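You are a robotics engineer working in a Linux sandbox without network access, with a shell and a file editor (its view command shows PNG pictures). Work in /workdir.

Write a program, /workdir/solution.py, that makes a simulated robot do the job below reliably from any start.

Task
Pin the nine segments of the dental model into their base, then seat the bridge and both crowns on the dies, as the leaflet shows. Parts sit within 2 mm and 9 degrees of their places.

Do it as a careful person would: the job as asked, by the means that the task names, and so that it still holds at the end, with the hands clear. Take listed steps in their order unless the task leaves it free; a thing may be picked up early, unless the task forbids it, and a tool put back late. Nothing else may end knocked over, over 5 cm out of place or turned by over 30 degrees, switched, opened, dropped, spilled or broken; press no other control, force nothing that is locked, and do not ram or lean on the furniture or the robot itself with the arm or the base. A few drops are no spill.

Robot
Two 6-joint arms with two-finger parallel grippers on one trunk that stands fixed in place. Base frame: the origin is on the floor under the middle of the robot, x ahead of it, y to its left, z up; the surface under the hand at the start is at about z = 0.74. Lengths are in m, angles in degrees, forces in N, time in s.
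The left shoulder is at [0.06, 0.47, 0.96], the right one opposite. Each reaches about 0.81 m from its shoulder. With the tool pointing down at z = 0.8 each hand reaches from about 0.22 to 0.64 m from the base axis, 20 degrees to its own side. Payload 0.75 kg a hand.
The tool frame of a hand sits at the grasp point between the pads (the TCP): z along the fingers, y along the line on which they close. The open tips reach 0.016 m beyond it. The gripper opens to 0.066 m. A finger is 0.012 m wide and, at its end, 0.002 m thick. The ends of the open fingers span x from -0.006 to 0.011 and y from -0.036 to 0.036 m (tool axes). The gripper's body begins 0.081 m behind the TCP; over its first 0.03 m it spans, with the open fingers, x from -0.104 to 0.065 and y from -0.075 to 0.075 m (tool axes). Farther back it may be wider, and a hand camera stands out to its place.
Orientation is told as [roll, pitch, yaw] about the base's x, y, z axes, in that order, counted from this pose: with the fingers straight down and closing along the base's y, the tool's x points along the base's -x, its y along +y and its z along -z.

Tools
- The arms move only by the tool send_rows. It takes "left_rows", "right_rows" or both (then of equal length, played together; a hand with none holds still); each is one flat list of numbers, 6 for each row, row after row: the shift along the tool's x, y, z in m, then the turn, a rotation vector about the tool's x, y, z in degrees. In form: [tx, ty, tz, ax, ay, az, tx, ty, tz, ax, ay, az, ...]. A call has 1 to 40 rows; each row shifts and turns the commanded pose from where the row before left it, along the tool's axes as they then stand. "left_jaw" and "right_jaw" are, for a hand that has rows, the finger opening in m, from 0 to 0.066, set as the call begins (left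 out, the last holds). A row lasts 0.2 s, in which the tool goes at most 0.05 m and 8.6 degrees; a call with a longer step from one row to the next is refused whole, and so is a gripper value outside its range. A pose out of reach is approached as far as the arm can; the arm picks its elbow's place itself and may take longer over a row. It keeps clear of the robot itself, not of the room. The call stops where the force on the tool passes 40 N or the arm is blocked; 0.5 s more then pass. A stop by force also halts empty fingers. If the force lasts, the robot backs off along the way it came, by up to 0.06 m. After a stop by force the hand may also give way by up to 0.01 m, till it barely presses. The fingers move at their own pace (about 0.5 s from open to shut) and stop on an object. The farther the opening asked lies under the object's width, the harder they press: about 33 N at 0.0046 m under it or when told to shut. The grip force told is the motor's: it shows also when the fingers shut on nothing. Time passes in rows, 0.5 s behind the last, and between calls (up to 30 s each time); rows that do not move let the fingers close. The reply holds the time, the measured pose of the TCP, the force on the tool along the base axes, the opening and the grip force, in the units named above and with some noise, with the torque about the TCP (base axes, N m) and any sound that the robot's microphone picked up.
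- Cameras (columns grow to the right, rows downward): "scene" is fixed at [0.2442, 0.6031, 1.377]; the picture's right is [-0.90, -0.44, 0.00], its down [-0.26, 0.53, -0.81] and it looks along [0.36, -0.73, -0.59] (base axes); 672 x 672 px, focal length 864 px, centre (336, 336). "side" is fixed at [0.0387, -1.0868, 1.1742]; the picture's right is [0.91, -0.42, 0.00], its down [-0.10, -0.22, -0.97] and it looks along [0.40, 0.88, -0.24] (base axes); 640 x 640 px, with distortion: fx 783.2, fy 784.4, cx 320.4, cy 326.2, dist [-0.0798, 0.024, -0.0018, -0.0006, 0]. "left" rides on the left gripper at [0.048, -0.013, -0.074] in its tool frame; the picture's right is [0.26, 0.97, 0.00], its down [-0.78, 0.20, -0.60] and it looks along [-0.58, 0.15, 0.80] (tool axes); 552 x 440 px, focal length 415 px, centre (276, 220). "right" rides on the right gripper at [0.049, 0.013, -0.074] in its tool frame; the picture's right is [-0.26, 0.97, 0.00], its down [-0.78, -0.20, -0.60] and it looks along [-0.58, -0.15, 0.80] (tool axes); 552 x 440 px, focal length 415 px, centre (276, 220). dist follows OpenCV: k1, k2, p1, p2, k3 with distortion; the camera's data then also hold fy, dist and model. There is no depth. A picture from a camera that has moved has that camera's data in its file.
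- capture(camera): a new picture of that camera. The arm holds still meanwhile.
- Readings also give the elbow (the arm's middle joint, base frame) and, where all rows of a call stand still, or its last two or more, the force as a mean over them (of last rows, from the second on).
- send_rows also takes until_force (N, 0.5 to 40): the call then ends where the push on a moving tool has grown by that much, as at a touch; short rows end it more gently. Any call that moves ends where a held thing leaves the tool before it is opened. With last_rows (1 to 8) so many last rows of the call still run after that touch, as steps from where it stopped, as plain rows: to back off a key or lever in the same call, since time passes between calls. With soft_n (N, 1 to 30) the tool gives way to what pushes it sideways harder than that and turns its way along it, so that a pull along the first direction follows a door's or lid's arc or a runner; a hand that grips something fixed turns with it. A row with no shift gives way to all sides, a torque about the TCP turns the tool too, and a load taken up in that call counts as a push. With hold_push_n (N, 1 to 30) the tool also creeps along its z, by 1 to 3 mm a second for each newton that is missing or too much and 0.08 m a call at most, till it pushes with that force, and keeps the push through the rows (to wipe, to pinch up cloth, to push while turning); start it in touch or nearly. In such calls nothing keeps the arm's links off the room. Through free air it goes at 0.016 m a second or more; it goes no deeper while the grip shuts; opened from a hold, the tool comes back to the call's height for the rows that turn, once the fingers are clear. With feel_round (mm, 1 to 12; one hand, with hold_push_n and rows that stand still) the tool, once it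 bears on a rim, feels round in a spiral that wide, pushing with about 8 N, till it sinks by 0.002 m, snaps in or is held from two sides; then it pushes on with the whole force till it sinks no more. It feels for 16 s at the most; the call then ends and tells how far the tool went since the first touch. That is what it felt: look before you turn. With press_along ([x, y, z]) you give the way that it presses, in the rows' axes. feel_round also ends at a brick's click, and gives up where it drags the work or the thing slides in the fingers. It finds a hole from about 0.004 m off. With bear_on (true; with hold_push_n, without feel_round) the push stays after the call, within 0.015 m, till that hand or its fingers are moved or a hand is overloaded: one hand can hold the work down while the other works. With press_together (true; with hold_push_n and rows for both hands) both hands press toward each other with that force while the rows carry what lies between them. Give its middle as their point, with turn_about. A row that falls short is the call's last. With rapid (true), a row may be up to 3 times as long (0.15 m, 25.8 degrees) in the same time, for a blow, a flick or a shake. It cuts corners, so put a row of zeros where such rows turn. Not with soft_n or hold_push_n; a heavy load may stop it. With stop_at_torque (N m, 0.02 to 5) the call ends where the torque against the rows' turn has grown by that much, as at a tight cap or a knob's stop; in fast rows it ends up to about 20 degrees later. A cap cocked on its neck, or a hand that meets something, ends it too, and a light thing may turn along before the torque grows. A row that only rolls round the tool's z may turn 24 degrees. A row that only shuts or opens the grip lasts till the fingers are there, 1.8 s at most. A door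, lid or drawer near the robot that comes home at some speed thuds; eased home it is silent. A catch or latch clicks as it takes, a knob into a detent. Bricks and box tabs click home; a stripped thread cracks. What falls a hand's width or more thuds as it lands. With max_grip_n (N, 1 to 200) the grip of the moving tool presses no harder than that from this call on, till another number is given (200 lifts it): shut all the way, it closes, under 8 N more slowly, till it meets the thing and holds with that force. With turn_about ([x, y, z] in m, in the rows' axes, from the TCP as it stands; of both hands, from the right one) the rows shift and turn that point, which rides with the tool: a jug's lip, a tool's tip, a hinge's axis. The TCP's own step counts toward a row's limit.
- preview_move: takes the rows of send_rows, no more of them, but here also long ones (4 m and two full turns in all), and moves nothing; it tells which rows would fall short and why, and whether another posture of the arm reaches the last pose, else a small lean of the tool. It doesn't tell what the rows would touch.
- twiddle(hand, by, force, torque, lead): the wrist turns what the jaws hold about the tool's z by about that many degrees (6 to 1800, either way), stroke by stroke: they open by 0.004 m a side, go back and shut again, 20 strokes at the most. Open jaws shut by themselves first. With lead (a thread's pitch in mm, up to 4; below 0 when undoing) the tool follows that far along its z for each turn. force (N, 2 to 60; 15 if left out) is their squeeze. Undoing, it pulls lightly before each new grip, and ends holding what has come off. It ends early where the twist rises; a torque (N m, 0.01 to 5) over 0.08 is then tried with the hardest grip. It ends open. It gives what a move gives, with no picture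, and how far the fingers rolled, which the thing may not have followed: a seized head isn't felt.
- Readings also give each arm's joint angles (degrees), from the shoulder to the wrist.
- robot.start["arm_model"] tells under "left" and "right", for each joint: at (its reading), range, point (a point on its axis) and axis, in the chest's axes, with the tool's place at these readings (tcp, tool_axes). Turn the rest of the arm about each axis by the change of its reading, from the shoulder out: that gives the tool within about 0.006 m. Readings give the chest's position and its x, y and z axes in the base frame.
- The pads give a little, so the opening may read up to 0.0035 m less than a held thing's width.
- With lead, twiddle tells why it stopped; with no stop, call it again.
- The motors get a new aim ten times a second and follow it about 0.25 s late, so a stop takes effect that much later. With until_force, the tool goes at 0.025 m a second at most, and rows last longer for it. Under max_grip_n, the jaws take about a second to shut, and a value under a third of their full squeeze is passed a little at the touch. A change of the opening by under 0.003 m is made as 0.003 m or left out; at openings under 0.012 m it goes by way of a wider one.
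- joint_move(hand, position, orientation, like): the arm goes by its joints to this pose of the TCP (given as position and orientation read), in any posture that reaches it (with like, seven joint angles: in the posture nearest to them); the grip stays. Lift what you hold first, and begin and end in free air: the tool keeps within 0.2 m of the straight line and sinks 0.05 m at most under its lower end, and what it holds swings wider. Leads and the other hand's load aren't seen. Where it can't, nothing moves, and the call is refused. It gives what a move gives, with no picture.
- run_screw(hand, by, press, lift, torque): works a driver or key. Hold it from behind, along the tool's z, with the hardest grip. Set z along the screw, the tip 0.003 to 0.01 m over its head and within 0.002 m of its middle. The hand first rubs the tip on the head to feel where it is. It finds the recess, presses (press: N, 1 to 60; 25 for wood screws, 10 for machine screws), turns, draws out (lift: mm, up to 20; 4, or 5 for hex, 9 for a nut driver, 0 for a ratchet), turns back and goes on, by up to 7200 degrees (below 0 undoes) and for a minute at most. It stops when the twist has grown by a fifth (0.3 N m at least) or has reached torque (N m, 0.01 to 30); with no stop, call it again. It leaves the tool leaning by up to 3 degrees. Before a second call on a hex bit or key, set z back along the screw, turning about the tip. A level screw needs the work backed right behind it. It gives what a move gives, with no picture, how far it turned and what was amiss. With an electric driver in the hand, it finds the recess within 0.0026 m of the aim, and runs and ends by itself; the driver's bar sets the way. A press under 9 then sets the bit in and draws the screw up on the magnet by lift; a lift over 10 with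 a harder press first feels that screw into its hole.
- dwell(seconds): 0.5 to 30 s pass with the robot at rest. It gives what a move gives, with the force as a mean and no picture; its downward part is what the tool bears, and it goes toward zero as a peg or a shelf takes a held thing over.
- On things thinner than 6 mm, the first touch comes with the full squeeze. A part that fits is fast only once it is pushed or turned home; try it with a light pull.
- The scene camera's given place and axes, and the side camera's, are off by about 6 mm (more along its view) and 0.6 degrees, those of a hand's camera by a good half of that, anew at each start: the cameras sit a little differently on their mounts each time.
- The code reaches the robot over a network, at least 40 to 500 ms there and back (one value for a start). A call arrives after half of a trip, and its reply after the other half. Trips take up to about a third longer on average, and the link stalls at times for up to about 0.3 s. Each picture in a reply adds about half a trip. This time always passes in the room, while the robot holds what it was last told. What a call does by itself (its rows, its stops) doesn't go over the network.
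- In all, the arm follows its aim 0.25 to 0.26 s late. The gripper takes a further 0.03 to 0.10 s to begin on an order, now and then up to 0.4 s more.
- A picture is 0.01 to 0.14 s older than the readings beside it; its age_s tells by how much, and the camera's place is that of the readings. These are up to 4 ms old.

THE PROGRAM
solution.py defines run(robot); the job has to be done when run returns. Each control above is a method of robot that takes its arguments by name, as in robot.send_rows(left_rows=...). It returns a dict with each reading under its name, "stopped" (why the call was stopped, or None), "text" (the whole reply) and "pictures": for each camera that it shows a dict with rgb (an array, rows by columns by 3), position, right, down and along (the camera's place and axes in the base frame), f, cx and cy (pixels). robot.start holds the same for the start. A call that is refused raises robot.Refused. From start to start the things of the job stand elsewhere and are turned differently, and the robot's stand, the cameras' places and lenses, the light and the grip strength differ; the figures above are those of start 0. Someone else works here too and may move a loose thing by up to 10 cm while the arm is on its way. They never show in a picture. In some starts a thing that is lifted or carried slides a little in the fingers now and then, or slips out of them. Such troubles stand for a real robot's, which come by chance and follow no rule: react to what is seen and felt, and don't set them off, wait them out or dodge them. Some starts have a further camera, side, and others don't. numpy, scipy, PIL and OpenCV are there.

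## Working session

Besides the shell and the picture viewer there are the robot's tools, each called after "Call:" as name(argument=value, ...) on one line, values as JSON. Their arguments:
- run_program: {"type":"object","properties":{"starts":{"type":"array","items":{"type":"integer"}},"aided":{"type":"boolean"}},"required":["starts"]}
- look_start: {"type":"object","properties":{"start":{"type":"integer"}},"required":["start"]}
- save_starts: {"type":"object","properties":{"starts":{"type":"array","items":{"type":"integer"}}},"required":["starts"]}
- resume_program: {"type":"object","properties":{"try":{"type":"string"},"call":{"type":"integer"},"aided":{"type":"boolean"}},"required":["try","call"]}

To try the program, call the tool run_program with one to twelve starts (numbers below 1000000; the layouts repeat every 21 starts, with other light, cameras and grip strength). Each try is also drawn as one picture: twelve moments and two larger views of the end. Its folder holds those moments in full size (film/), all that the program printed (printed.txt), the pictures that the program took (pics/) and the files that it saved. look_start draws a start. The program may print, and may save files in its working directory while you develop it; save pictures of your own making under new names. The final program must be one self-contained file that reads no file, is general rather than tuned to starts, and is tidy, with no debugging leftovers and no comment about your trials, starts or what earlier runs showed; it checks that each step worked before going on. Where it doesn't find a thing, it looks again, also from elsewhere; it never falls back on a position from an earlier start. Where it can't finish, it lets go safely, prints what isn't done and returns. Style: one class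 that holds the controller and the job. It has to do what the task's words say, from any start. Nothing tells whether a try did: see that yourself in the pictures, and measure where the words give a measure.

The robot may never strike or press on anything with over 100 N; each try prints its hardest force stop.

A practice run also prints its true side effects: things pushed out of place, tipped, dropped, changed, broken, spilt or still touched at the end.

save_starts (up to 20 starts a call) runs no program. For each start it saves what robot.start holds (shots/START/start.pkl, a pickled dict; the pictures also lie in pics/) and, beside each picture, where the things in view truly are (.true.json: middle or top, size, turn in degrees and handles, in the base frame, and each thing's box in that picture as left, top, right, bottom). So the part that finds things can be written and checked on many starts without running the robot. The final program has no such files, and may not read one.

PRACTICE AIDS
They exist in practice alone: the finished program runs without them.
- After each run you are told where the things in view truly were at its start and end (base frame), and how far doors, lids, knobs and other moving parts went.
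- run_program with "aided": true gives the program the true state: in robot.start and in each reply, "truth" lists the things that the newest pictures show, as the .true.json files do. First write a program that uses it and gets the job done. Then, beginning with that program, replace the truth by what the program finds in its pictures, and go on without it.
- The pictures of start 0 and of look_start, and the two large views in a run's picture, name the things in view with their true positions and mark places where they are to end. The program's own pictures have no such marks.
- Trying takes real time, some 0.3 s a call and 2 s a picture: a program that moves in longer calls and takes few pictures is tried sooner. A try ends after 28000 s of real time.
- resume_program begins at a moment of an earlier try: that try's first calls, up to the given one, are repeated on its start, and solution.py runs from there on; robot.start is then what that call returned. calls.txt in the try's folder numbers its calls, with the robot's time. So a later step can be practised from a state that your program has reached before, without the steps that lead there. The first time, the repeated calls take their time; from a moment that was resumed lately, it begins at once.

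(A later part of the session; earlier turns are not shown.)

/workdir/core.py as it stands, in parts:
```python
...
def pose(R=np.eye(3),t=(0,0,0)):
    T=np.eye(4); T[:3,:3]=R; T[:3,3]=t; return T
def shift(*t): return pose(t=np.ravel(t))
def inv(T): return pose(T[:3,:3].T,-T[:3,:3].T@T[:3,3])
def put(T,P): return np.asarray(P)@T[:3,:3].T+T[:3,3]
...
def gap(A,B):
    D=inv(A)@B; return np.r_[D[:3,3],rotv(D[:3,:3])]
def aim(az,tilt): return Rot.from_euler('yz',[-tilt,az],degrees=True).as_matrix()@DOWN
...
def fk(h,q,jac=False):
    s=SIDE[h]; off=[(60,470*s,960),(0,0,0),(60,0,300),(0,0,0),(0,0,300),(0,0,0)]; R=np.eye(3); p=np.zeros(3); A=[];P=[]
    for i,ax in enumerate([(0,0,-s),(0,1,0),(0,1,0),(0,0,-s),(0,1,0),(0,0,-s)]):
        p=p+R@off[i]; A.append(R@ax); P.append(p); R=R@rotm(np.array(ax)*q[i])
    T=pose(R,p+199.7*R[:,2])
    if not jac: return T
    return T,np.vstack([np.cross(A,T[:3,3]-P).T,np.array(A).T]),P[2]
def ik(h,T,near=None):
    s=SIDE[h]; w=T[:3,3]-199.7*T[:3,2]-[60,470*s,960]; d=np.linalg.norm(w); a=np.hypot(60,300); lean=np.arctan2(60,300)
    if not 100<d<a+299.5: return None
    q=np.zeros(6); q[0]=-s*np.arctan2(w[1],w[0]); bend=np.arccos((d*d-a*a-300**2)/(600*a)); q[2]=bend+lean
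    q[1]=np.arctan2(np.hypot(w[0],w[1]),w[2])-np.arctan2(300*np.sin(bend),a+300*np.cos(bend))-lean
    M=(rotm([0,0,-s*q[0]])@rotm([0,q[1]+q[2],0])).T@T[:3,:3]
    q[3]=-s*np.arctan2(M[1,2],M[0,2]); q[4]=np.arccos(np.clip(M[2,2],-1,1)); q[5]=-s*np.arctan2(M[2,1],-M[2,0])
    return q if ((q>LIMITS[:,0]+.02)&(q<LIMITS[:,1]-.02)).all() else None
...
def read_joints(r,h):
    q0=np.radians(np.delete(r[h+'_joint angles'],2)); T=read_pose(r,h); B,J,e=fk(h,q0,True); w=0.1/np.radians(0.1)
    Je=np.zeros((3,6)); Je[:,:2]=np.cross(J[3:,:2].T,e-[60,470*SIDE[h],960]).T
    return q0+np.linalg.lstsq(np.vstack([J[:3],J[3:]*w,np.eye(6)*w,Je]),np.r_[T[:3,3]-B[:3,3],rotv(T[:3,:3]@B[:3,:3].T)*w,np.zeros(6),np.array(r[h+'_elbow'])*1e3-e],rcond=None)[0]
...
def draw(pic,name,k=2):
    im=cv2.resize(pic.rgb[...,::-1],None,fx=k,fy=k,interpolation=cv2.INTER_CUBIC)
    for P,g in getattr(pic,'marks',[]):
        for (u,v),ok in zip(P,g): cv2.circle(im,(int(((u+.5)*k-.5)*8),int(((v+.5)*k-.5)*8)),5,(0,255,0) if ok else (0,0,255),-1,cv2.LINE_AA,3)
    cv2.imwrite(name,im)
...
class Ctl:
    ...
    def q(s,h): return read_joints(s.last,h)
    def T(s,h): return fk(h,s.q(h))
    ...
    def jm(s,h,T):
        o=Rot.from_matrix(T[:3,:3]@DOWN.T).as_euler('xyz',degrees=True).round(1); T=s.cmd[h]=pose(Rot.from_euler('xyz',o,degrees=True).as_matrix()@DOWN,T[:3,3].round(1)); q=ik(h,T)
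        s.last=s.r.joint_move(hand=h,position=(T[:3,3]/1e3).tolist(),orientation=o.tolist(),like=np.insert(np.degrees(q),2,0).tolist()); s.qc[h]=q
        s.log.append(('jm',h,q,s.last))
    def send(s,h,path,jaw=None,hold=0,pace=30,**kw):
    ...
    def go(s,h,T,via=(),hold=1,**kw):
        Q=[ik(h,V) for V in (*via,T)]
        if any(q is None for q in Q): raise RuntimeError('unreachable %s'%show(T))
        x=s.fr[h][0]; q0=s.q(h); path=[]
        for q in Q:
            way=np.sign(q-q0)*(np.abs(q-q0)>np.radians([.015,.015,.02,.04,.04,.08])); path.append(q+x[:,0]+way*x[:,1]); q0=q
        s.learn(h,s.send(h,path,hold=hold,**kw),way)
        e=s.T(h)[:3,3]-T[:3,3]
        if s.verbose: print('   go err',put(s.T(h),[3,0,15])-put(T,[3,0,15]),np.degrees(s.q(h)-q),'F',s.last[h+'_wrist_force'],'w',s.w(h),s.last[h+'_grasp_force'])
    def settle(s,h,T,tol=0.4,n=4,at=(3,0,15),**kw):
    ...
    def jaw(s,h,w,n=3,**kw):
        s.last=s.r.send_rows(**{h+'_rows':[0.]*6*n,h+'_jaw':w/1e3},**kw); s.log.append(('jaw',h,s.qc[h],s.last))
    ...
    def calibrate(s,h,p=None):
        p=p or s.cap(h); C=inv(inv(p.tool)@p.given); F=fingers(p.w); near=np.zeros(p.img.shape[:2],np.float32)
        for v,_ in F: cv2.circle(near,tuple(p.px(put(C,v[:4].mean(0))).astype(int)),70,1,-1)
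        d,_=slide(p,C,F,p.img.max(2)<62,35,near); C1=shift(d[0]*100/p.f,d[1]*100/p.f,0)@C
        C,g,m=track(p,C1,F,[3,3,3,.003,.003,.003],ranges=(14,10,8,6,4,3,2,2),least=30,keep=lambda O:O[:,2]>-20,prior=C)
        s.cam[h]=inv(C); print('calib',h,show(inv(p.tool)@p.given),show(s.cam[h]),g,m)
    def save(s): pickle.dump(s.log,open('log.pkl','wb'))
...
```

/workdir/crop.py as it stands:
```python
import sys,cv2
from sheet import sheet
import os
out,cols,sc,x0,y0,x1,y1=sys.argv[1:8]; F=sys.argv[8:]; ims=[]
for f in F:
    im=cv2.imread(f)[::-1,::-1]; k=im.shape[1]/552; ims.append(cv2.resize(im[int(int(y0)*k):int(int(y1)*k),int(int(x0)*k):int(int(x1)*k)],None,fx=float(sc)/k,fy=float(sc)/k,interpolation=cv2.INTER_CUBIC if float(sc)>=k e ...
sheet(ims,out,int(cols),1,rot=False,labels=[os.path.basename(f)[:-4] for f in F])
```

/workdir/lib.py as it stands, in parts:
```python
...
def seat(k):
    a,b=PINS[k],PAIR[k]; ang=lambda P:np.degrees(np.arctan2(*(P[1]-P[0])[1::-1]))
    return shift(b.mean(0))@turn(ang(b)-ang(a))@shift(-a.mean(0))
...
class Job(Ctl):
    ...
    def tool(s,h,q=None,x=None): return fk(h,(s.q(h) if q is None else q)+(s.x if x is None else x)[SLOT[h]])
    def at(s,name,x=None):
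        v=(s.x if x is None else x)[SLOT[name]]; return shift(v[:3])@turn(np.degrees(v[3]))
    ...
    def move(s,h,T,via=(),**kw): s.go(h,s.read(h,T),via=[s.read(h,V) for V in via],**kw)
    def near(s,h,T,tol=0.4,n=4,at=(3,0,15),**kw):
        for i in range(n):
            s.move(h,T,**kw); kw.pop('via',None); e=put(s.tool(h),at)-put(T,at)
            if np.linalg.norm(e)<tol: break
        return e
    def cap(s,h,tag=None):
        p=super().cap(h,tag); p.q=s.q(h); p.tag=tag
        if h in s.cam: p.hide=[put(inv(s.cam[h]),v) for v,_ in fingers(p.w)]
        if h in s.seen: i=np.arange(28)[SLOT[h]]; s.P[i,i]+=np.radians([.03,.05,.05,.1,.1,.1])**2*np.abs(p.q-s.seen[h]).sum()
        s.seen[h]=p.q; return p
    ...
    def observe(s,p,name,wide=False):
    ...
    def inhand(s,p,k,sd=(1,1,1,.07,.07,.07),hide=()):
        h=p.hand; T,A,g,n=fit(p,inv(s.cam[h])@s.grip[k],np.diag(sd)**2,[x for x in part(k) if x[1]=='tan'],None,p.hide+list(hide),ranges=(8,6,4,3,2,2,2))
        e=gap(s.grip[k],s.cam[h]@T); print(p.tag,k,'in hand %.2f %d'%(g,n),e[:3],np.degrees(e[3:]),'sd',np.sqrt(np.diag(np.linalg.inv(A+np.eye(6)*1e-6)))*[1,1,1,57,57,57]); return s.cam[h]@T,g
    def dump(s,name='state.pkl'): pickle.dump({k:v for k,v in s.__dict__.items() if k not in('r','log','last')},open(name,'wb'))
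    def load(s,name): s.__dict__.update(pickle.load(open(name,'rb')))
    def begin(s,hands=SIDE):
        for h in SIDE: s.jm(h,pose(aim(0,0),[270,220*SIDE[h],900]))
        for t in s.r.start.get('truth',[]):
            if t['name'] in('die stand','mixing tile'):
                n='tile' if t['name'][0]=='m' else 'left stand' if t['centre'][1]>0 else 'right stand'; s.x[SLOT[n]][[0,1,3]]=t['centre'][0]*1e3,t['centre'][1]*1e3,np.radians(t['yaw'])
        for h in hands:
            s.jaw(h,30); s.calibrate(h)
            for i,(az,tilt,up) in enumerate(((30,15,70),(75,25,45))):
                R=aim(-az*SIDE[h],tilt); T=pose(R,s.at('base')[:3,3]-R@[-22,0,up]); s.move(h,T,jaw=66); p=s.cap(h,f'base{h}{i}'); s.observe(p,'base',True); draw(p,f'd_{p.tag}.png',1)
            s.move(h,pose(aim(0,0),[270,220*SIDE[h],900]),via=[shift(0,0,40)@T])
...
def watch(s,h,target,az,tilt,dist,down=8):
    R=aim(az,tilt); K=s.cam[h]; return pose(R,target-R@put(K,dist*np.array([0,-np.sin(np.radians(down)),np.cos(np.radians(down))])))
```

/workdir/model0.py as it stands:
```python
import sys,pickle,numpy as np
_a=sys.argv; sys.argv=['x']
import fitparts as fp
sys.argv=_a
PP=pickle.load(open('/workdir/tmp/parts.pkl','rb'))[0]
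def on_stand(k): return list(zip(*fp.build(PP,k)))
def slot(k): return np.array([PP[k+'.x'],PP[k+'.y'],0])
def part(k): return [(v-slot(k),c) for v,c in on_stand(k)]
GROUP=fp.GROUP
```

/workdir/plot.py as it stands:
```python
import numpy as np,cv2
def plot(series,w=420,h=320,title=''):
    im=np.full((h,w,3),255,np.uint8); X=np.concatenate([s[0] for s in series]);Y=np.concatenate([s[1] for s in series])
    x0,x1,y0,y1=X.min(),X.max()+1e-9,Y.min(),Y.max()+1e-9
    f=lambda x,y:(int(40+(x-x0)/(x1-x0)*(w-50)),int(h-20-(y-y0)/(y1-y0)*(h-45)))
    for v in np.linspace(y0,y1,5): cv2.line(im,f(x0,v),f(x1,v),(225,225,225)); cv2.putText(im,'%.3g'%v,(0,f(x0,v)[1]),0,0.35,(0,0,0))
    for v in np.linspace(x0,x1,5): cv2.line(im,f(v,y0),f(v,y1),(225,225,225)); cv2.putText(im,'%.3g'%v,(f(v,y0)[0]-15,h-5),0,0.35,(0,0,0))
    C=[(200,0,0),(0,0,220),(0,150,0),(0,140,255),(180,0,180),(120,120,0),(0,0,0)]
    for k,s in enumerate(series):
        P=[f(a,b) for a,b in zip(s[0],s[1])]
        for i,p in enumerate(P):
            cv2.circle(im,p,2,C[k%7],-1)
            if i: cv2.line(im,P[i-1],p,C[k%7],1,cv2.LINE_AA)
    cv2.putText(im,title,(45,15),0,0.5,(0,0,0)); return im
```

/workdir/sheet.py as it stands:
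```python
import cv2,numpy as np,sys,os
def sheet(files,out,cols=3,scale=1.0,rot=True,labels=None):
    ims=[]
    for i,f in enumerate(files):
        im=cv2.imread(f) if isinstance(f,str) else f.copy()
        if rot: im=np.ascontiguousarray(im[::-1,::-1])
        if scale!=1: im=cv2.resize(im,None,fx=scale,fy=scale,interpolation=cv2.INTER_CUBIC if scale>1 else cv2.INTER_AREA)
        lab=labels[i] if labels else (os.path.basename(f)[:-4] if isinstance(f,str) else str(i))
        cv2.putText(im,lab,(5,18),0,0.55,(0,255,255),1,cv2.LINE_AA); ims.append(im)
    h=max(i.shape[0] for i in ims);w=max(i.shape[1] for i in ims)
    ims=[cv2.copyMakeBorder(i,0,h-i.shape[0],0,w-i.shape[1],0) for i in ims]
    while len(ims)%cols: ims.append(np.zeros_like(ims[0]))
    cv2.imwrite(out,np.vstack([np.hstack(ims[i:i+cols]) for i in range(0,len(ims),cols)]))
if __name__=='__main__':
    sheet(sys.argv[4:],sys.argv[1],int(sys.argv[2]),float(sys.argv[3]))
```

View /workdir/tmp/a.png

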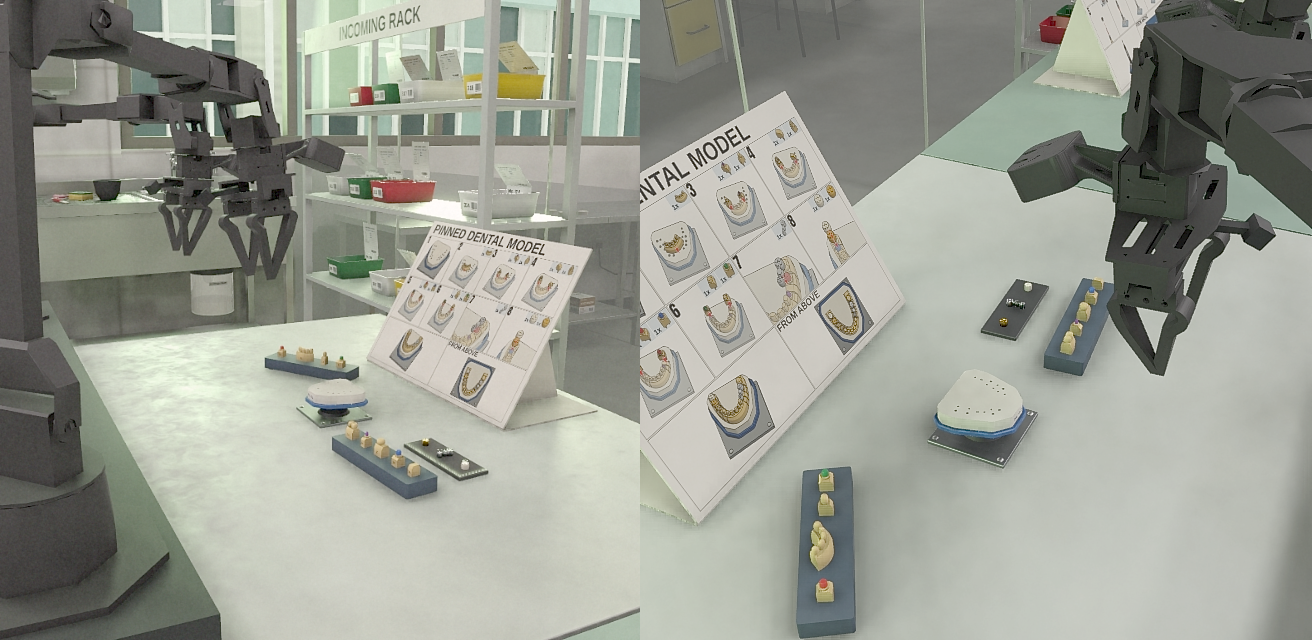

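```bash
cd /workdir && cat > solution.py <<'E'
import sys; sys.path.insert(0,'/workdir')
from lib import *
def run(robot):
    c=Job(robot); c.load('/workdir/runs/017_start0/state.pkl'); h='right'; o='left'; k='blue'
    c.jaw(o,30); c.calibrate(o); t=put(c.at('base')@seat(k),[0,0,12])
    for d in (310,240):
        c.move(o,watch(c,o,t,-75,33,d),jaw=66); p=c.cap(o,f'o{d}'); p.hide+=[put(inv(c.tool(o)@c.cam[o])@c.tool(h)@c.grip[k],v) for v,_ in part(k)]; c.observe(p,'base',d>300); draw(p,f'd_{p.tag}.png')
    V=lambda z,x=0,y=0:c.at('base')@seat(k)@shift(x,y,z)@inv(c.grip[k])
    def both(tag):
        p=c.cap(h,tag); c.inhand(p,k); c.cap(o,tag); e=gap(V(0)@c.grip[k],c.tool(h)@c.grip[k]); print('   ',tag,'at',e[:3],np.degrees(e[3:]),'F',c.last[h+'_wrist_force'],c.last['t'])
    c.near(h,V(13),n=6); both('a13')
    for z in (11,9,7,5,2,0,-2):
        c.move(h,V(z),pace=1); both(f'a{z}')
    c.jaw(h,16); both('open'); c.move(h,V(20),pace=3); both('up')
    c.dump(); c.save()
E
```

```text
(no output)
```

Call:
resume_program(try="017_start0", call=42, aided=true)

```text
start 0: the program ran to its end; ended at 91 s after 41 calls; force stops 0; side effects: none; picture: runs/018_start0/film.png
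truly, at the start (base frame, m): front teeth segment middle [0.59, 0.203, 0.768], turned -57.0 degrees; canine segment middle [0.613, 0.162, 0.768], turned -57.0 degrees; premolar segment middle [0.5, -0.177, 0.768], turned -85.0 degrees; blue die middle [0.51, -0.286, 0.767], turned -85.0 degrees; green die middle [0.632, 0.133, 0.767], turned -57.0 degrees; purple die middle [0.503, -0.212, 0.767], turned -85.0 degrees; bare ridge segment middle [0.513, -0.319, 0.763], turned -85.0 degrees; red die middle [0.561, 0.242, 0.767], turned -57.0 degrees; back molar segment middle [0.507, -0.248, 0.767], turned -85.0 degrees; gold crown middle [0.598, -0.21, 0.75], turned -87.0 degrees; white crown middle [0.603, -0.3, 0.75], turned -87.0 degrees; silver bridge middle [0.601, -0.255, 0.75], turned 3.0 degrees; die stand middle [0.507, -0.248, 0.751], turned -85.0 degrees; die stand middle [0.596, 0.187, 0.751], turned -57.0 degrees; mixing tile middle [0.6, -0.255, 0.743], turned -87.0 degrees
truly, at the end (base frame, m): front teeth segment middle [0.59, 0.203, 0.768], turned -57.0 degrees; canine segment middle [0.613, 0.162, 0.768], turned -57.0 degrees; premolar segment middle [0.5, -0.177, 0.768], turned -84.0 degrees; blue die middle [0.546, -0.004, 0.789], turned -168.0 degrees; green die middle [0.632, 0.133, 0.767], turned -57.0 degrees; purple die middle [0.504, -0.212, 0.767], turned -84.0 degrees; bare ridge segment middle [0.515, -0.319, 0.763], turned -84.0 degrees; red die middle [0.561, 0.242, 0.767], turned -57.0 degrees; back molar segment middle [0.508, -0.248, 0.767], turned -84.0 degrees; gold crown middle [0.598, -0.21, 0.75], turned -87.0 degrees; white crown middle [0.603, -0.3, 0.75], turned -87.0 degrees; silver bridge middle [0.601, -0.255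, 0.75], turned 3.0 degrees; die stand middle [0.596, 0.187, 0.751], turned -57.0 degrees; die stand middle [0.508, -0.248, 0.751], turned -84.0 degrees; mixing tile middle [0.6, -0.255, 0.743], turned -87.0 degrees; leaflet middle [0.827, 0.007, 0.873], turned -89.0 degrees
calib left [ 48.16 -13.15 -74.54 -36.59   0.    75.24] [ 49.98 -15.78 -71.15 -36.8    0.18  75.17] 1.0 0.10219837725162506
o310 base good 0.22 8 innov [  2.11  17.74 -45.74] [ 3.66  5.17 10.14] pose [537.83 -36.45 788.39   0.85] dq [0. 0. 0. 0. 0. 0.]
o240 base good 0.06 2 innov [0.87 1.62 0.45] [-0.5   0.91  0.83] pose [537.83 -36.45 788.39   0.85] dq [0. 0. 0. 0. 0. 0.]
a13 blue in hand 0.80 82 [0.14 0.01 0.13] [-0.18  0.33 -0.21] sd [0.3  0.05 0.22 0.36 1.55 0.37]
    a13 at [ 1.47  1.42 12.2 ] [ 0.28 -0.49 -0.19] F [-1.5, -0.3, -1.6] 62.5
a11 blue in hand 0.81 83 [ 0.05 -0.03  0.04] [-0.24  0.41 -0.21] sd [0.29 0.05 0.22 0.35 1.47 0.37]
    a11 at [1.89 0.42 8.71] [0.47 0.02 0.01] F [-3.7, -4.1, 1.4] 68.2
a9 blue in hand 0.82 84 [0.21 0.01 0.18] [-0.33  0.58 -0.3 ] sd [0.29 0.05 0.22 0.36 1.47 0.37]
    a9 at [-0.12 -1.72  9.42] [-0.03  0.16  0.41] F [-2.1, -1.7, 1.1] 71.5
a7 blue in hand 0.79 80 [-0.24 -0.49  0.25] [-1.96  1.84 -0.81] sd [0.3  0.05 0.25 0.37 1.61 0.38]
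    a7 at [-0.28 -0.2   8.5 ] [-0.09  0.07 -0.08] F [-0.1, 0.4, 2.9] 74.4
a5 blue in hand 0.79 81 [-0.36 -0.5   0.23] [-1.96  1.1  -0.77] sd [0.31 0.05 0.25 0.38 1.61 0.38]
    a5 at [-0.46  0.56  6.13] [ 0.22  0.38 -0.07] F [2.4, 2.3, 2.4] 76.5
a2 blue in hand 0.80 80 [-1.35 -0.68  0.32] [-2.78  4.84 -2.07] sd [0.28 0.05 0.28 0.4  1.61 0.39]
    a2 at [0.21 0.29 3.69] [-0.02 -0.01 -0.01] F [-4.9, -4.8, 1.2] 78.7
a0 blue in hand 0.86 87 [-0.41 -0.43  0.26] [-1.93  1.7  -2.4 ] sd [0.28 0.05 0.24 0.38 1.51 0.39]
    a0 at [-1.02 -0.32  1.99] [ 0.01  0.22 -0.29] F [-1.4, -1.1, 1.9] 81.6
a-2 blue in hand 0.77 78 [-0.43 -0.83  0.15] [-2.88  0.59 -1.98] sd [0.34 0.05 0.28 0.42 1.73 0.42]
    a-2 at [-1.14  0.33 -1.58] [-0.28  0.14 -0.07] F [-3.7, -1.9, 1.7] 85.1
open blue in hand 0.40 49 [-1.96 -0.58  1.66] [ 1.25 -2.38  0.95] sd [0.85 0.17 0.39 0.63 2.49 0.84]
    open at [ 0.94  0.03 -3.46] [-0.34 -0.38  0.08] F [-1.6, -0.9, 1.9] 86.9
up blue in hand 0.02 2 [ 0.   -0.1   0.01] [0.02 0.04 0.31] sd [ 1000.     684.61   994.95 41940.58 56466.72  7778.82]
    up at [-0.16  0.34 19.1 ] [-0.07 -0.1  -0.32] F [1.8, 1.8, -4.1] 91.2
```

```bash
cd /workdir && ls runs/018_start0/pics | grep png | tr '\n' ' '; python crop.py tmp/a.png 3 1 0 0 552 440 runs/018_start0/d_o310.png runs/018_start0/d_o240.png $(ls runs/018_start0/pics/*left.png | tail -1);  python crop.py tmp/b.png 5 1.8 185 240 365 440 $(ls runs/018_start0/pics/*right.png | tail -10)
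```

```text
050_right.png 053_left.png 055_left.png 058_left.png 066_right.png 067_left.png 070_right.png 071_left.png 073_right.png 074_left.png 077_right.png 078_left.png 080_right.png 081_left.png 083_right.png 084_left.png 087_right.png 088_left.png 090_right.png 091_left.png 094_right.png 095_left.png 097_right.png 098_left.png 
```

View /workdir/tmp/a.png

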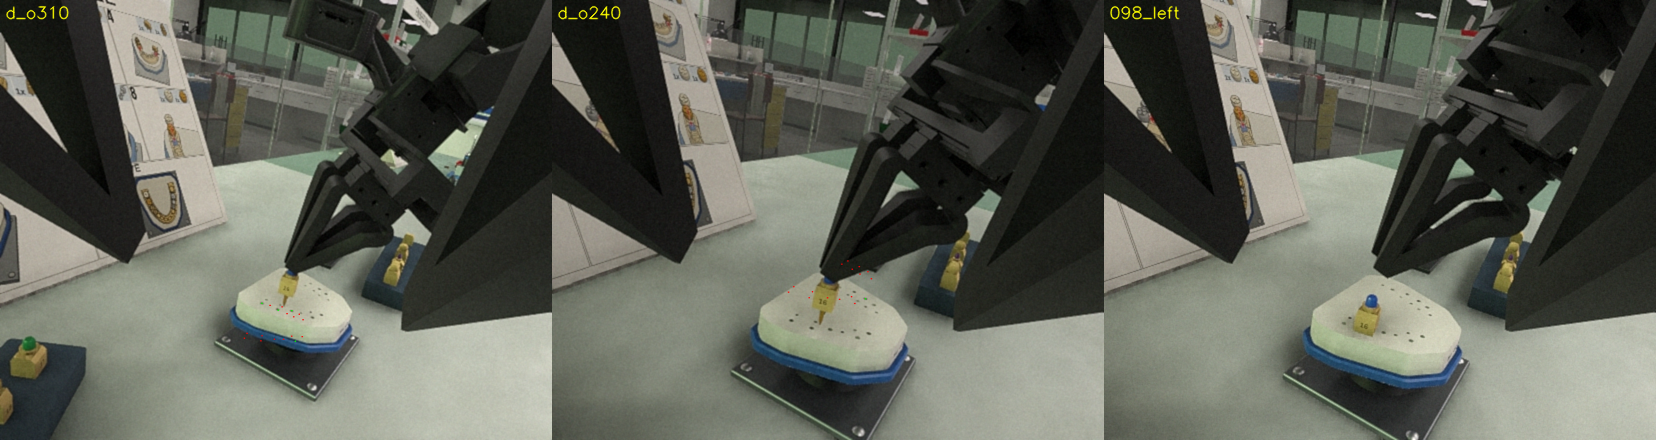

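View /workdir/tmp/b.png

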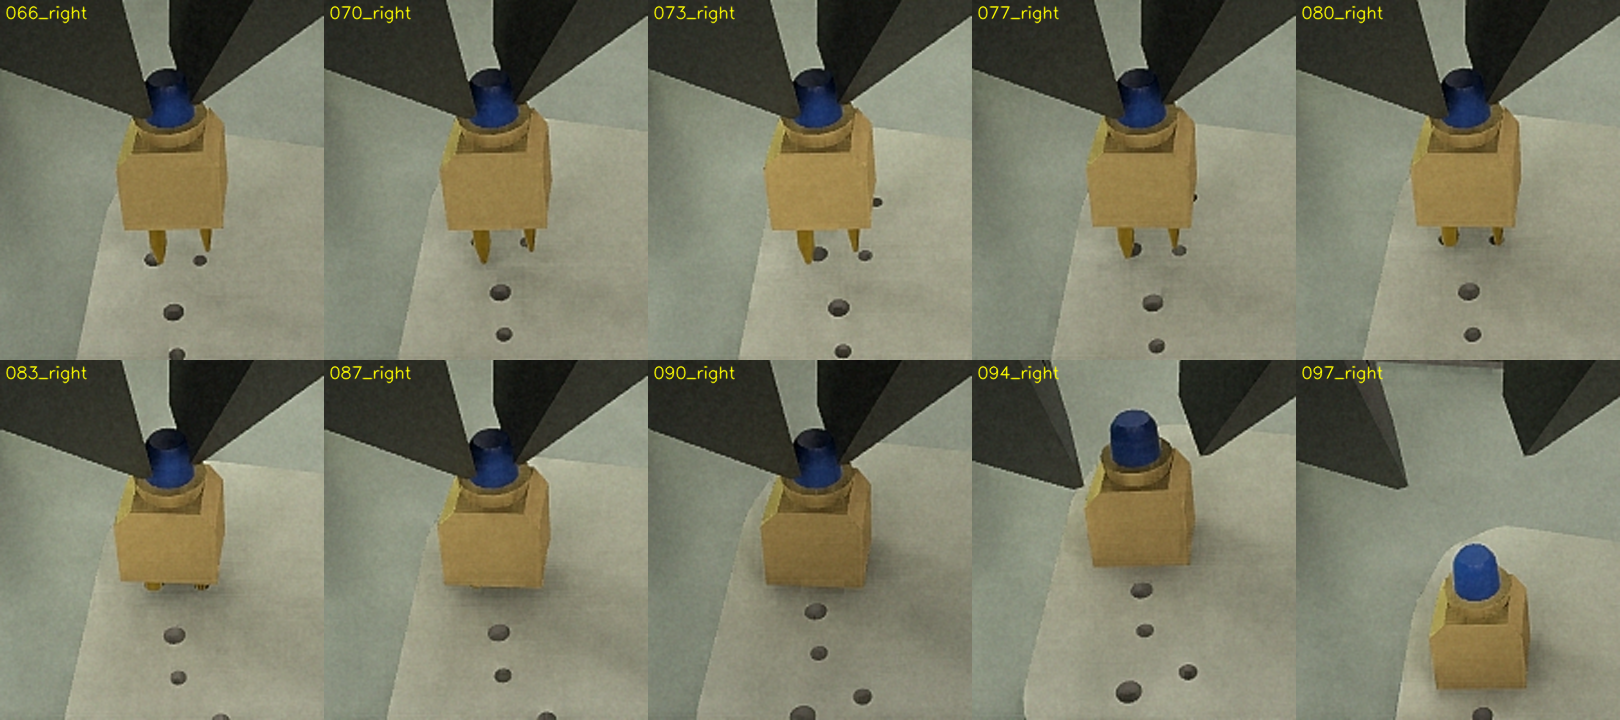

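```bash
cd /workdir && python crop.py tmp/b.png 5 4.4 232 255 312 345 $(ls runs/018_start0/pics/*left.png | tail -10)
```

```text
(no output)
```

View /workdir/tmp/b.png

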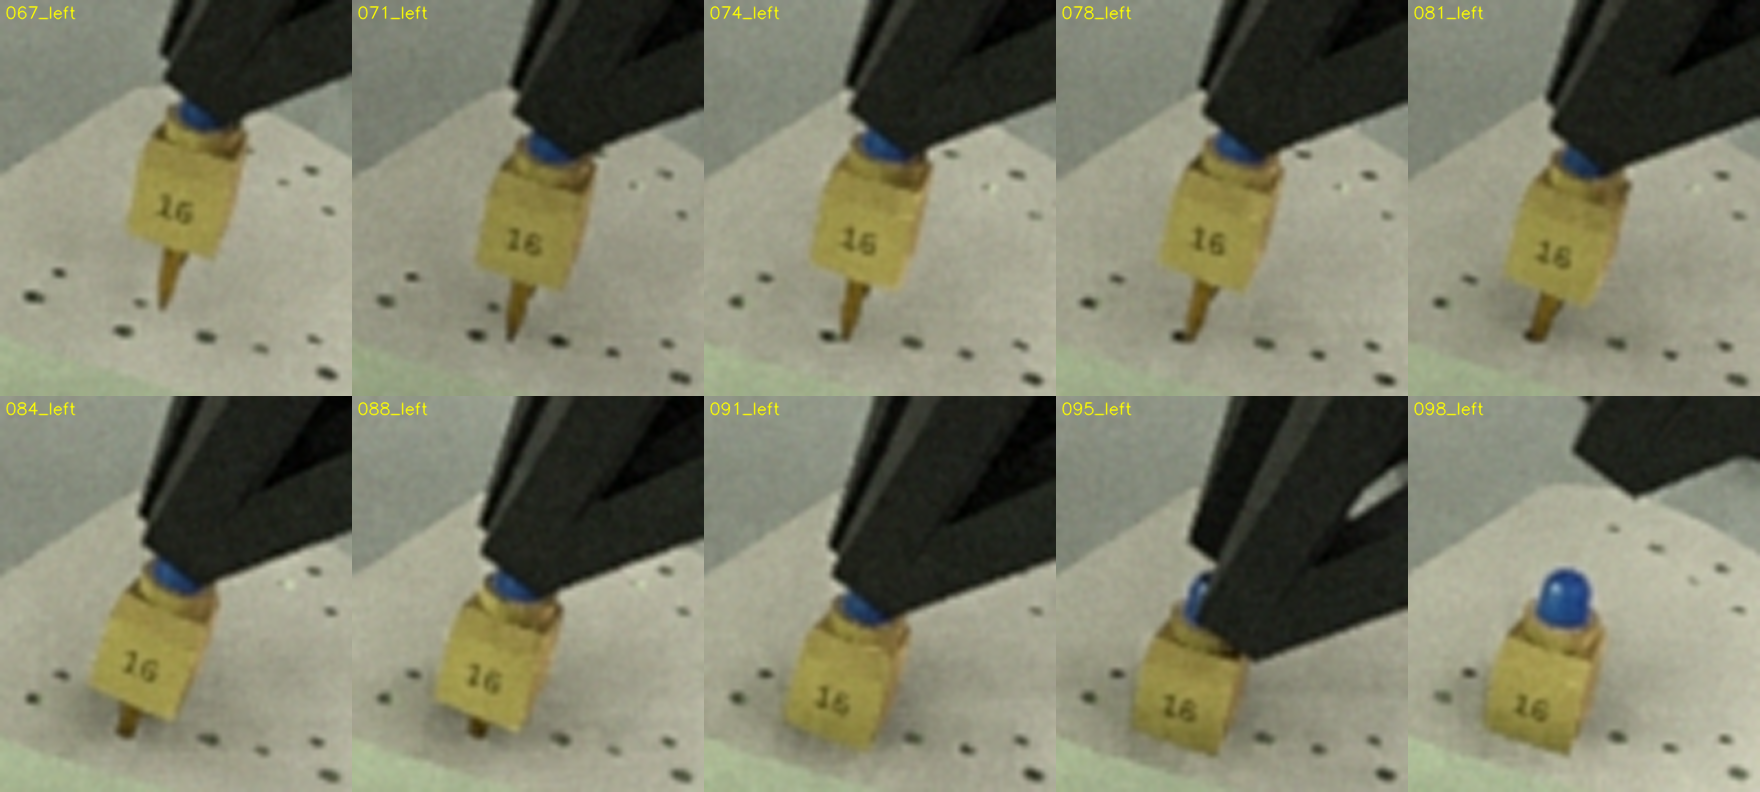

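```bash
cd /workdir
cat > an7.py <<'E'
from core import *
from plot import plot
from sheet import sheet
import sys
h='right'; E=[];TAU=[];Q=[]
for run in sys.argv[1:]:
    for l in pickle.load(open(f'runs/{run}/log.pkl','rb')):
        if l[0] in('send','jm') and l[1]==h:
            r=l[3]; q=read_joints(r,h); J=fk(h,q,True)[1].copy(); J[:3]*=1e-3
            E.append(np.degrees(l[2]-q)); TAU.append(J.T@np.r_[r[h+'_wrist_force'],r[h+'_moment']]); Q.append(np.degrees(q))
E,TAU,Q=map(np.array,(E,TAU,Q)); ims=[]
for j in range(6):
    m=np.arange(len(E))>=(len(E)-22); c=np.polyfit(TAU[m,j],E[m,j],1); print(j,c,(np.polyval(c,TAU[m,j])-E[m,j]).std())
    ims.append(plot([(TAU[~m,j],E[~m,j]),(TAU[m,j],E[m,j])],w=520,h=360,title=f'joint {j} e vs tau'))
sheet(ims,'tmp/a.png',3,1,rot=False,labels=['']*40)
print(np.c_[Q,E,TAU][-18:])
E
python an7.py 017_start0 018_start0
```

```text
0 [-0.34 -0.01] 0.3119558763311709
1 [-0.52 -1.45] 0.5839494092703387
2 [-0.19 -0.26] 0.32506134400289427
3 [ 0.81 -0.01] 0.2850061854137559
4 [-0.14 -0.37] 0.2886025648897407
5 [-2.47  0.02] 0.3045965964746382
[[44.15 52.98 52.41 -4.95 45.5  16.5  -0.45 -2.89  0.47  0.15 -0.38 -0.4   0.64  0.28 -2.    0.07 -1.78 -0.02]
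 [44.12 52.46 52.62 -4.82 45.37 16.37 -0.08 -2.63 -0.16 -0.38 -0.27 -0.07 -0.03  0.61 -1.08 -0.01 -1.09  0.01]
 [44.14 52.46 52.62 -4.98 45.81 16.18  0.24 -0.94 -0.58 -0.32 -0.34  0.33 -0.71  1.17  2.18 -0.13  1.43 -0.01]
 [44.22 52.89 53.17 -5.6  44.3  16.5   0.24 -0.9   0.15 -0.18 -0.23  0.49 -0.34 -1.41 -1.12 -0.13 -0.42 -0.04]
 [43.95 52.92 53.43 -5.09 44.09 16.53 -0.26 -2.64 -0.58 -0.02 -0.66  0.07 -0.51  1.53  0.84 -0.08  0.23  0.03]
 [44.   52.73 53.36 -5.16 43.46 16.45  0.47 -2.45 -0.53 -0.36 -0.11  0.15 -0.19  1.33 -0.52 -0.03 -0.84 -0.  ]
 [44.02 52.74 54.04 -5.2  43.78 16.44  0.52 -0.74 -0.34 -0.34 -0.07  0.39 -0.41 -1.01 -0.45 -0.06 -0.06  0.04]
 [44.11 52.92 53.25 -5.4  44.25 16.52  0.48 -0.86 -0.56 -0.15 -0.69  0.35 -0.41  0.37  1.96 -0.01  1.48  0.02]
 [44.13 52.93 53.29 -4.9  43.87 16.47  0.48 -1.72  0.24 -0.26 -0.45  0.18  0.13 -0.86 -1.75  0.   -1.14  0.02]
 [44.12 52.92 53.32 -5.2  44.42 16.6   0.13 -2.56  0.24 -0.38 -1.02  0.29  0.57  1.12  0.85  0.16  0.27 -0.01]
 [44.35 52.99 54.03 -6.03 43.37 17.18  0.25 -0.78 -0.37  0.38 -0.34 -0.46 -0.3  -0.15  0.97 -0.02  0.89 -0.  ]
 [44.22 53.3  53.39 -5.23 43.19 16.33 -0.43 -0.9  -0.57 -0.02 -0.35  0.23  0.18 -0.35  0.3   0.02  0.38 -0.04]
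 [44.14 53.29 53.57 -5.44 43.14 16.89 -0.39 -0.75  0.14 -0.2  -0.52  0.32  0.27 -1.87 -1.1   0.04 -0.25 -0.01]
 [44.22 53.36 53.98 -6.16 42.62 17.35 -0.11 -0.63 -0.18  0.47 -0.25 -0.3   0.06 -1.99 -1.76 -0.05 -0.78 -0.03]
 [44.12 53.58 53.92 -5.5  42.59 16.93 -0.36 -0.54 -0.84  0.12 -0.53  0.03 -0.14  0.14  1.36  0.01  1.09  0.02]
 [44.21 53.99 53.53 -6.02 42.49 17.58  0.27 -0.72 -0.42  0.29 -0.67 -0.12  0.06 -0.9  -0.15 -0.    0.24  0.01]
 [44.   54.11 54.01 -5.5  41.7  17.07 -0.26 -0.68 -0.01  0.05 -0.15 -0.04  0.82 -0.73  0.24  0.11  0.34 -0.06]
 [44.12 52.49 52.96 -5.15 44.71 16.68  0.38 -2.55 -0.59  0.02 -0.19 -0.46  0.01  2.38  0.91  0.02 -0.07  0.03]]
```

View /workdir/tmp/a.png

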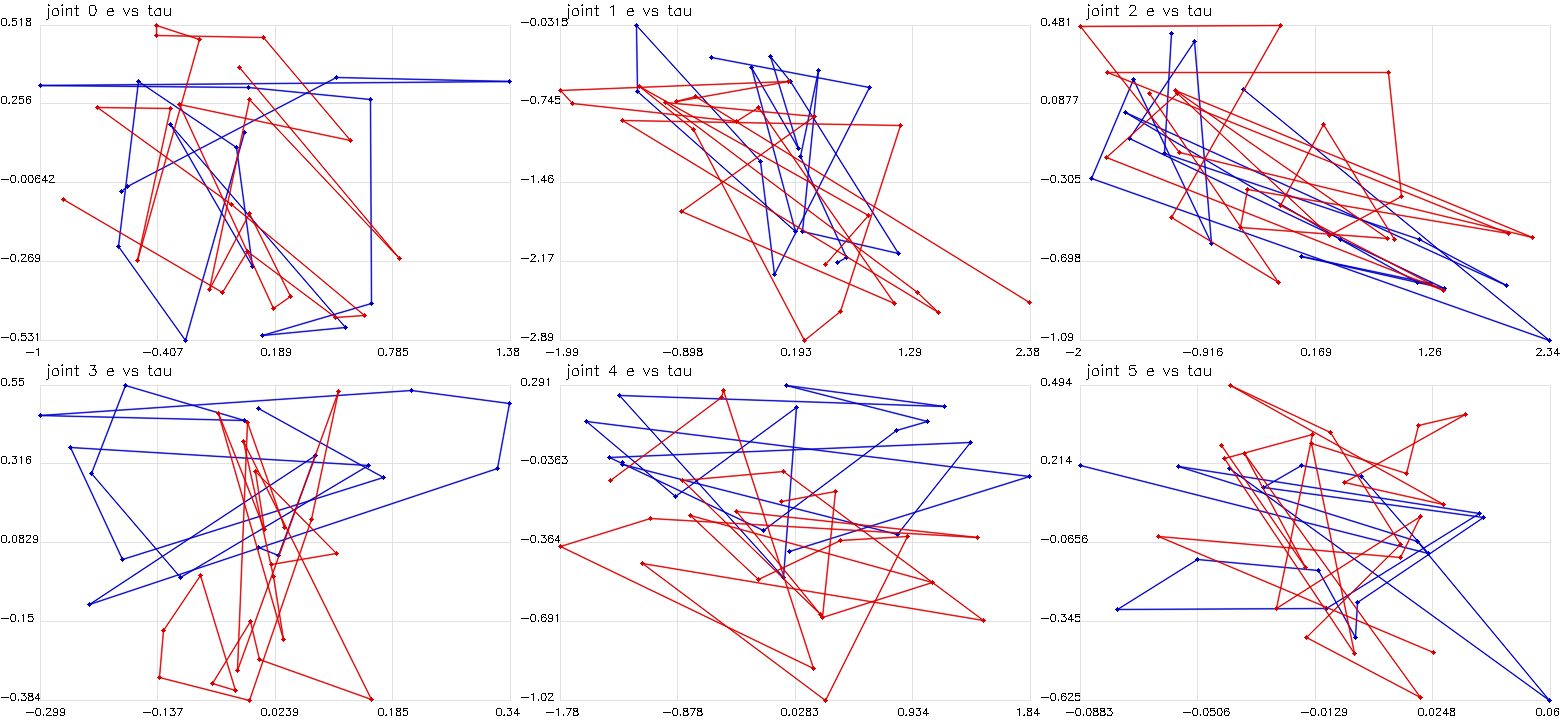

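```bash
cd /workdir
cat > solution.py <<'E'
import sys; sys.path.insert(0,'/workdir')
from lib import *
def run(robot):
    c=Job(robot); h='right'; out={}
    c.jm('left',pose(aim(0,0),[300,250,950])); T0=pose(aim(42,33),[535,-15,880]); c.jm(h,T0); q0=c.qc[h].copy()
    band=np.radians([.8,2,.8,.5,.5,.5]); up=lambda z:ik(h,shift(0,0,z)@T0)-q0
    def rows(q,n,**kw):
        a=c.qc[h]; c.send(h,[a+(q-a)*(i+1)/n for i in range(n)],hold=1,pace=45,**kw)
    full=np.radians([1.6,-3,-1.8,2,3,-2])
    plans={'all2':(full,lambda q:rows(q,2)),'all6':(full,lambda q:rows(q,6)),'all1':(full,lambda q:rows(q,1)),'alljm':(full,lambda q:c.jm(h,fk(h,q))),
           'vert2':(up(12)+band*[0,-1,-1,0,1,0],lambda q:rows(q,2)),'vert8':(up(12)+band*[0,-1,-1,0,1,0],lambda q:rows(q,8)),'vertjm':(up(12)+band*[0,-1,-1,0,1,0],lambda q:c.jm(h,fk(h,q))),
           'allsoft':(full,lambda q:rows(q,2,until_force=30))}
    for name,(v,go) in plans.items():
        L=[];t=c.last['t']
        for i in range(11):
            go(q0+v); go(q0); L.append((c.q(h),put(c.T(h),[0,0,0]),put(c.T(h),[20,0,38])))
        Q,A,B=[np.array(x)[1:] for x in zip(*L)]; out[name]=L
        print(name,'t %.1f'%((c.last['t']-t)/22),'e',np.degrees(q0-Q.mean(0)),'sd',np.degrees(Q.std(0)),'tcp',A.std(0),'tip',B.std(0))
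    pickle.dump(out,open('out.pkl','wb'))
E
```

```text
(no output)
```

Call:
run_program(starts=[0], aided=true)

```text
start 0: the program ran to its end; ended at 275 s after 178 calls; force stops 0; side effects: none; picture: runs/019_start0/film.png
truly, at the start (base frame, m): front teeth segment middle [0.59, 0.203, 0.768], turned -57.0 degrees; canine segment middle [0.613, 0.162, 0.768], turned -57.0 degrees; premolar segment middle [0.5, -0.177, 0.768], turned -85.0 degrees; blue die middle [0.51, -0.286, 0.767], turned -85.0 degrees; green die middle [0.632, 0.133, 0.767], turned -57.0 degrees; purple die middle [0.503, -0.212, 0.767], turned -85.0 degrees; bare ridge segment middle [0.513, -0.319, 0.763], turned -85.0 degrees; red die middle [0.561, 0.242, 0.767], turned -57.0 degrees; back molar segment middle [0.507, -0.248, 0.767], turned -85.0 degrees; gold crown middle [0.598, -0.21, 0.75], turned -87.0 degrees; white crown middle [0.603, -0.3, 0.75], turned -87.0 degrees; silver bridge middle [0.601, -0.255, 0.75], turned 3.0 degrees; die stand middle [0.507, -0.248, 0.751], turned -85.0 degrees; die stand middle [0.596, 0.187, 0.751], turned -57.0 degrees; mixing tile middle [0.6, -0.255, 0.743], turned -87.0 degrees
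truly, at the end (base frame, m): front teeth segment middle [0.59, 0.203, 0.768], turned -57.0 degrees; canine segment middle [0.613, 0.162, 0.768], turned -57.0 degrees; premolar segment middle [0.5, -0.177, 0.768], turned -85.0 degrees; blue die middle [0.51, -0.286, 0.767], turned -85.0 degrees; green die middle [0.632, 0.133, 0.767], turned -57.0 degrees; purple die middle [0.503, -0.212, 0.767], turned -85.0 degrees; bare ridge segment middle [0.513, -0.319, 0.763], turned -85.0 degrees; red die middle [0.561, 0.242, 0.767], turned -57.0 degrees; back molar segment middle [0.507, -0.248, 0.767], turned -85.0 degrees; gold crown middle [0.598, -0.21, 0.75], turned -87.0 degrees; white crown middle [0.603, -0.3, 0.75], turned -87.0 degrees; silver bridge middle [0.601, -0.255, 0.75], turned 3.0 degrees; die stand middle [0.596, 0.187, 0.751], turned -57.0 degrees; die stand middle [0.507, -0.248, 0.751], turned -85.0 degrees; mixing tile middle [0.6, -0.255, 0.743], turned -87.0 degrees; leaflet middle [0.827, 0.007, 0.873], turned -89.0 degrees
all2 t 1.2 e [-0.14 -0.52 -0.17 -0.21 -0.31  0.41] sd [0.11 0.28 0.58 0.22 0.35 0.24] tcp [0.96 1.24 0.92] tip [0.99 1.22 0.92]
all6 t 2.0 e [-0.34 -0.55 -0.25 -0.15 -0.2   0.26] sd [0.06 0.15 0.22 0.19 0.15 0.15] tcp [0.47 0.55 0.82] tip [0.53 0.55 0.83]
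all1 t 1.2 e [-0.17 -0.56 -0.19 -0.18 -0.27  0.36] sd [0.12 0.14 0.28 0.25 0.18 0.26] tcp [0.75 0.7  0.66] tip [0.72 0.7  0.66]
alljm t 0.9 e [-0.2  -0.6   0.01 -0.23 -0.43  0.29] sd [0.05 0.08 0.17 0.18 0.22 0.14] tcp [0.27 0.31 0.25] tip [0.33 0.31 0.26]
vert2 t 1.2 e [-0.11 -0.65 -0.16 -0.03 -0.15  0.1 ] sd [0.03 0.2  0.4  0.25 0.23 0.17] tcp [0.86 0.61 0.83] tip [0.91 0.67 0.84]
vert8 t 2.4 e [-0.08 -0.62 -0.17  0.12 -0.16 -0.13] sd [0.02 0.13 0.24 0.13 0.12 0.06] tcp [0.5  0.55 0.76] tip [0.58 0.6  0.77]
vertjm t 0.8 e [-0.03 -0.53 -0.12 -0.16 -0.32  0.1 ] sd [0.02 0.05 0.1  0.18 0.12 0.12] tcp [0.25 0.33 0.22] tip [0.3  0.4  0.22]
allsoft t 2.7 e [-0.39 -0.49 -0.29 -0.11 -0.24  0.4 ] sd [0.1  0.24 0.48 0.19 0.34 0.24] tcp [0.75 1.11 0.78] tip [0.81 1.09 0.78]
```

```bash
cd /workdir
python - <<'E'
import sys; sys.path.insert(0,'/workdir')
from core import *
out=pickle.load(open('runs/019_start0/out.pkl','rb'))
for k in ('all2','vert8','alljm','vertjm'):
    Q=np.degrees([l[0] for l in out[k]]); A=np.array([l[1] for l in out[k]]); print(k); print((A-A.mean(0)).T)
    if 'jm' in k: print((Q-Q.mean(0)).T)
E
sed -n 70,74p runs/019_start0/calls.txt
```

```text
all2
[[ 0.95 -1.82  1.31 -0.03  0.05 -0.26  1.5  -0.4   0.2  -1.31 -0.19]
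 [-0.84 -2.55 -0.23  0.94  1.17 -0.57 -0.73  2.32  0.14  0.62 -0.26]
 [-0.33  0.32 -0.26  0.04  0.13 -0.39  1.34  1.88 -1.35 -0.72 -0.64]]
vert8
[[-0.19  0.79 -0.8   0.56 -0.8   0.22 -0.14 -0.18  0.26  0.37 -0.11]
 [-0.5   0.41  0.3   0.18 -0.97 -0.09 -0.47 -0.24  0.08  1.24  0.06]
 [-0.04  0.26 -1.09 -0.01 -0.66  0.85  0.27  0.78 -0.82  1.2  -0.75]]
alljm
[[-0.31 -0.02 -0.26 -0.25  0.32  0.38  0.12 -0.42  0.25  0.29 -0.09]
 [ 0.07  0.05  0.34  0.16  0.2  -0.27  0.33  0.32 -0.51 -0.38 -0.3 ]
 [-0.15  0.01  0.08 -0.63 -0.09  0.16  0.35  0.17  0.15  0.07 -0.13]]
[[ 0.07 -0.02  0.07  0.02  0.01 -0.11  0.04  0.02 -0.01 -0.01 -0.07]
 [ 0.06  0.06  0.06  0.07  0.06 -0.02 -0.09 -0.06 -0.12 -0.11  0.09]
 [-0.14 -0.14 -0.15 -0.03 -0.09  0.03  0.18  0.08  0.24  0.26 -0.25]
 [-0.2   0.12 -0.15  0.04 -0.09  0.33 -0.15  0.14 -0.19 -0.14  0.28]
 [ 0.24  0.17  0.18  0.03 -0.03 -0.07 -0.32 -0.07 -0.23 -0.3   0.4 ]
 [ 0.15 -0.11  0.19 -0.15  0.09 -0.18  0.04  0.05  0.07  0.14 -0.28]]
vertjm
[[ 0.14  0.32 -0.48 -0.26  0.21 -0.03 -0.08 -0.02 -0.21  0.01  0.39]
 [-0.31 -0.53 -0.01  0.56 -0.28 -0.04  0.41  0.13  0.2   0.25 -0.37]
 [ 0.08  0.26 -0.3   0.34 -0.31  0.04 -0.07 -0.11  0.15  0.12 -0.21]]
[[ 0.03  0.01 -0.01  0.01 -0.   -0.03 -0.   -0.02  0.05 -0.02 -0.01]
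 [-0.1  -0.   -0.01  0.01  0.01  0.    0.02  0.12 -0.07  0.02  0.01]
 [ 0.22 -0.07  0.05 -0.07  0.03 -0.02  0.   -0.27  0.15 -0.05  0.02]
 [-0.29 -0.3   0.17  0.22 -0.14  0.13  0.16  0.14 -0.12  0.2  -0.16]
 [-0.22  0.15  0.05  0.03 -0.04  0.05 -0.09  0.3  -0.17  0.   -0.05]
 [ 0.25  0.3  -0.13 -0.1  -0.   -0.03 -0.08 -0.08  0.   -0.14  0.  ]]
70 101.7 s joint_move
71 102.6 s joint_move
72 103.4 s joint_move
73 104.2 s joint_move
74 105.1 s joint_move
```

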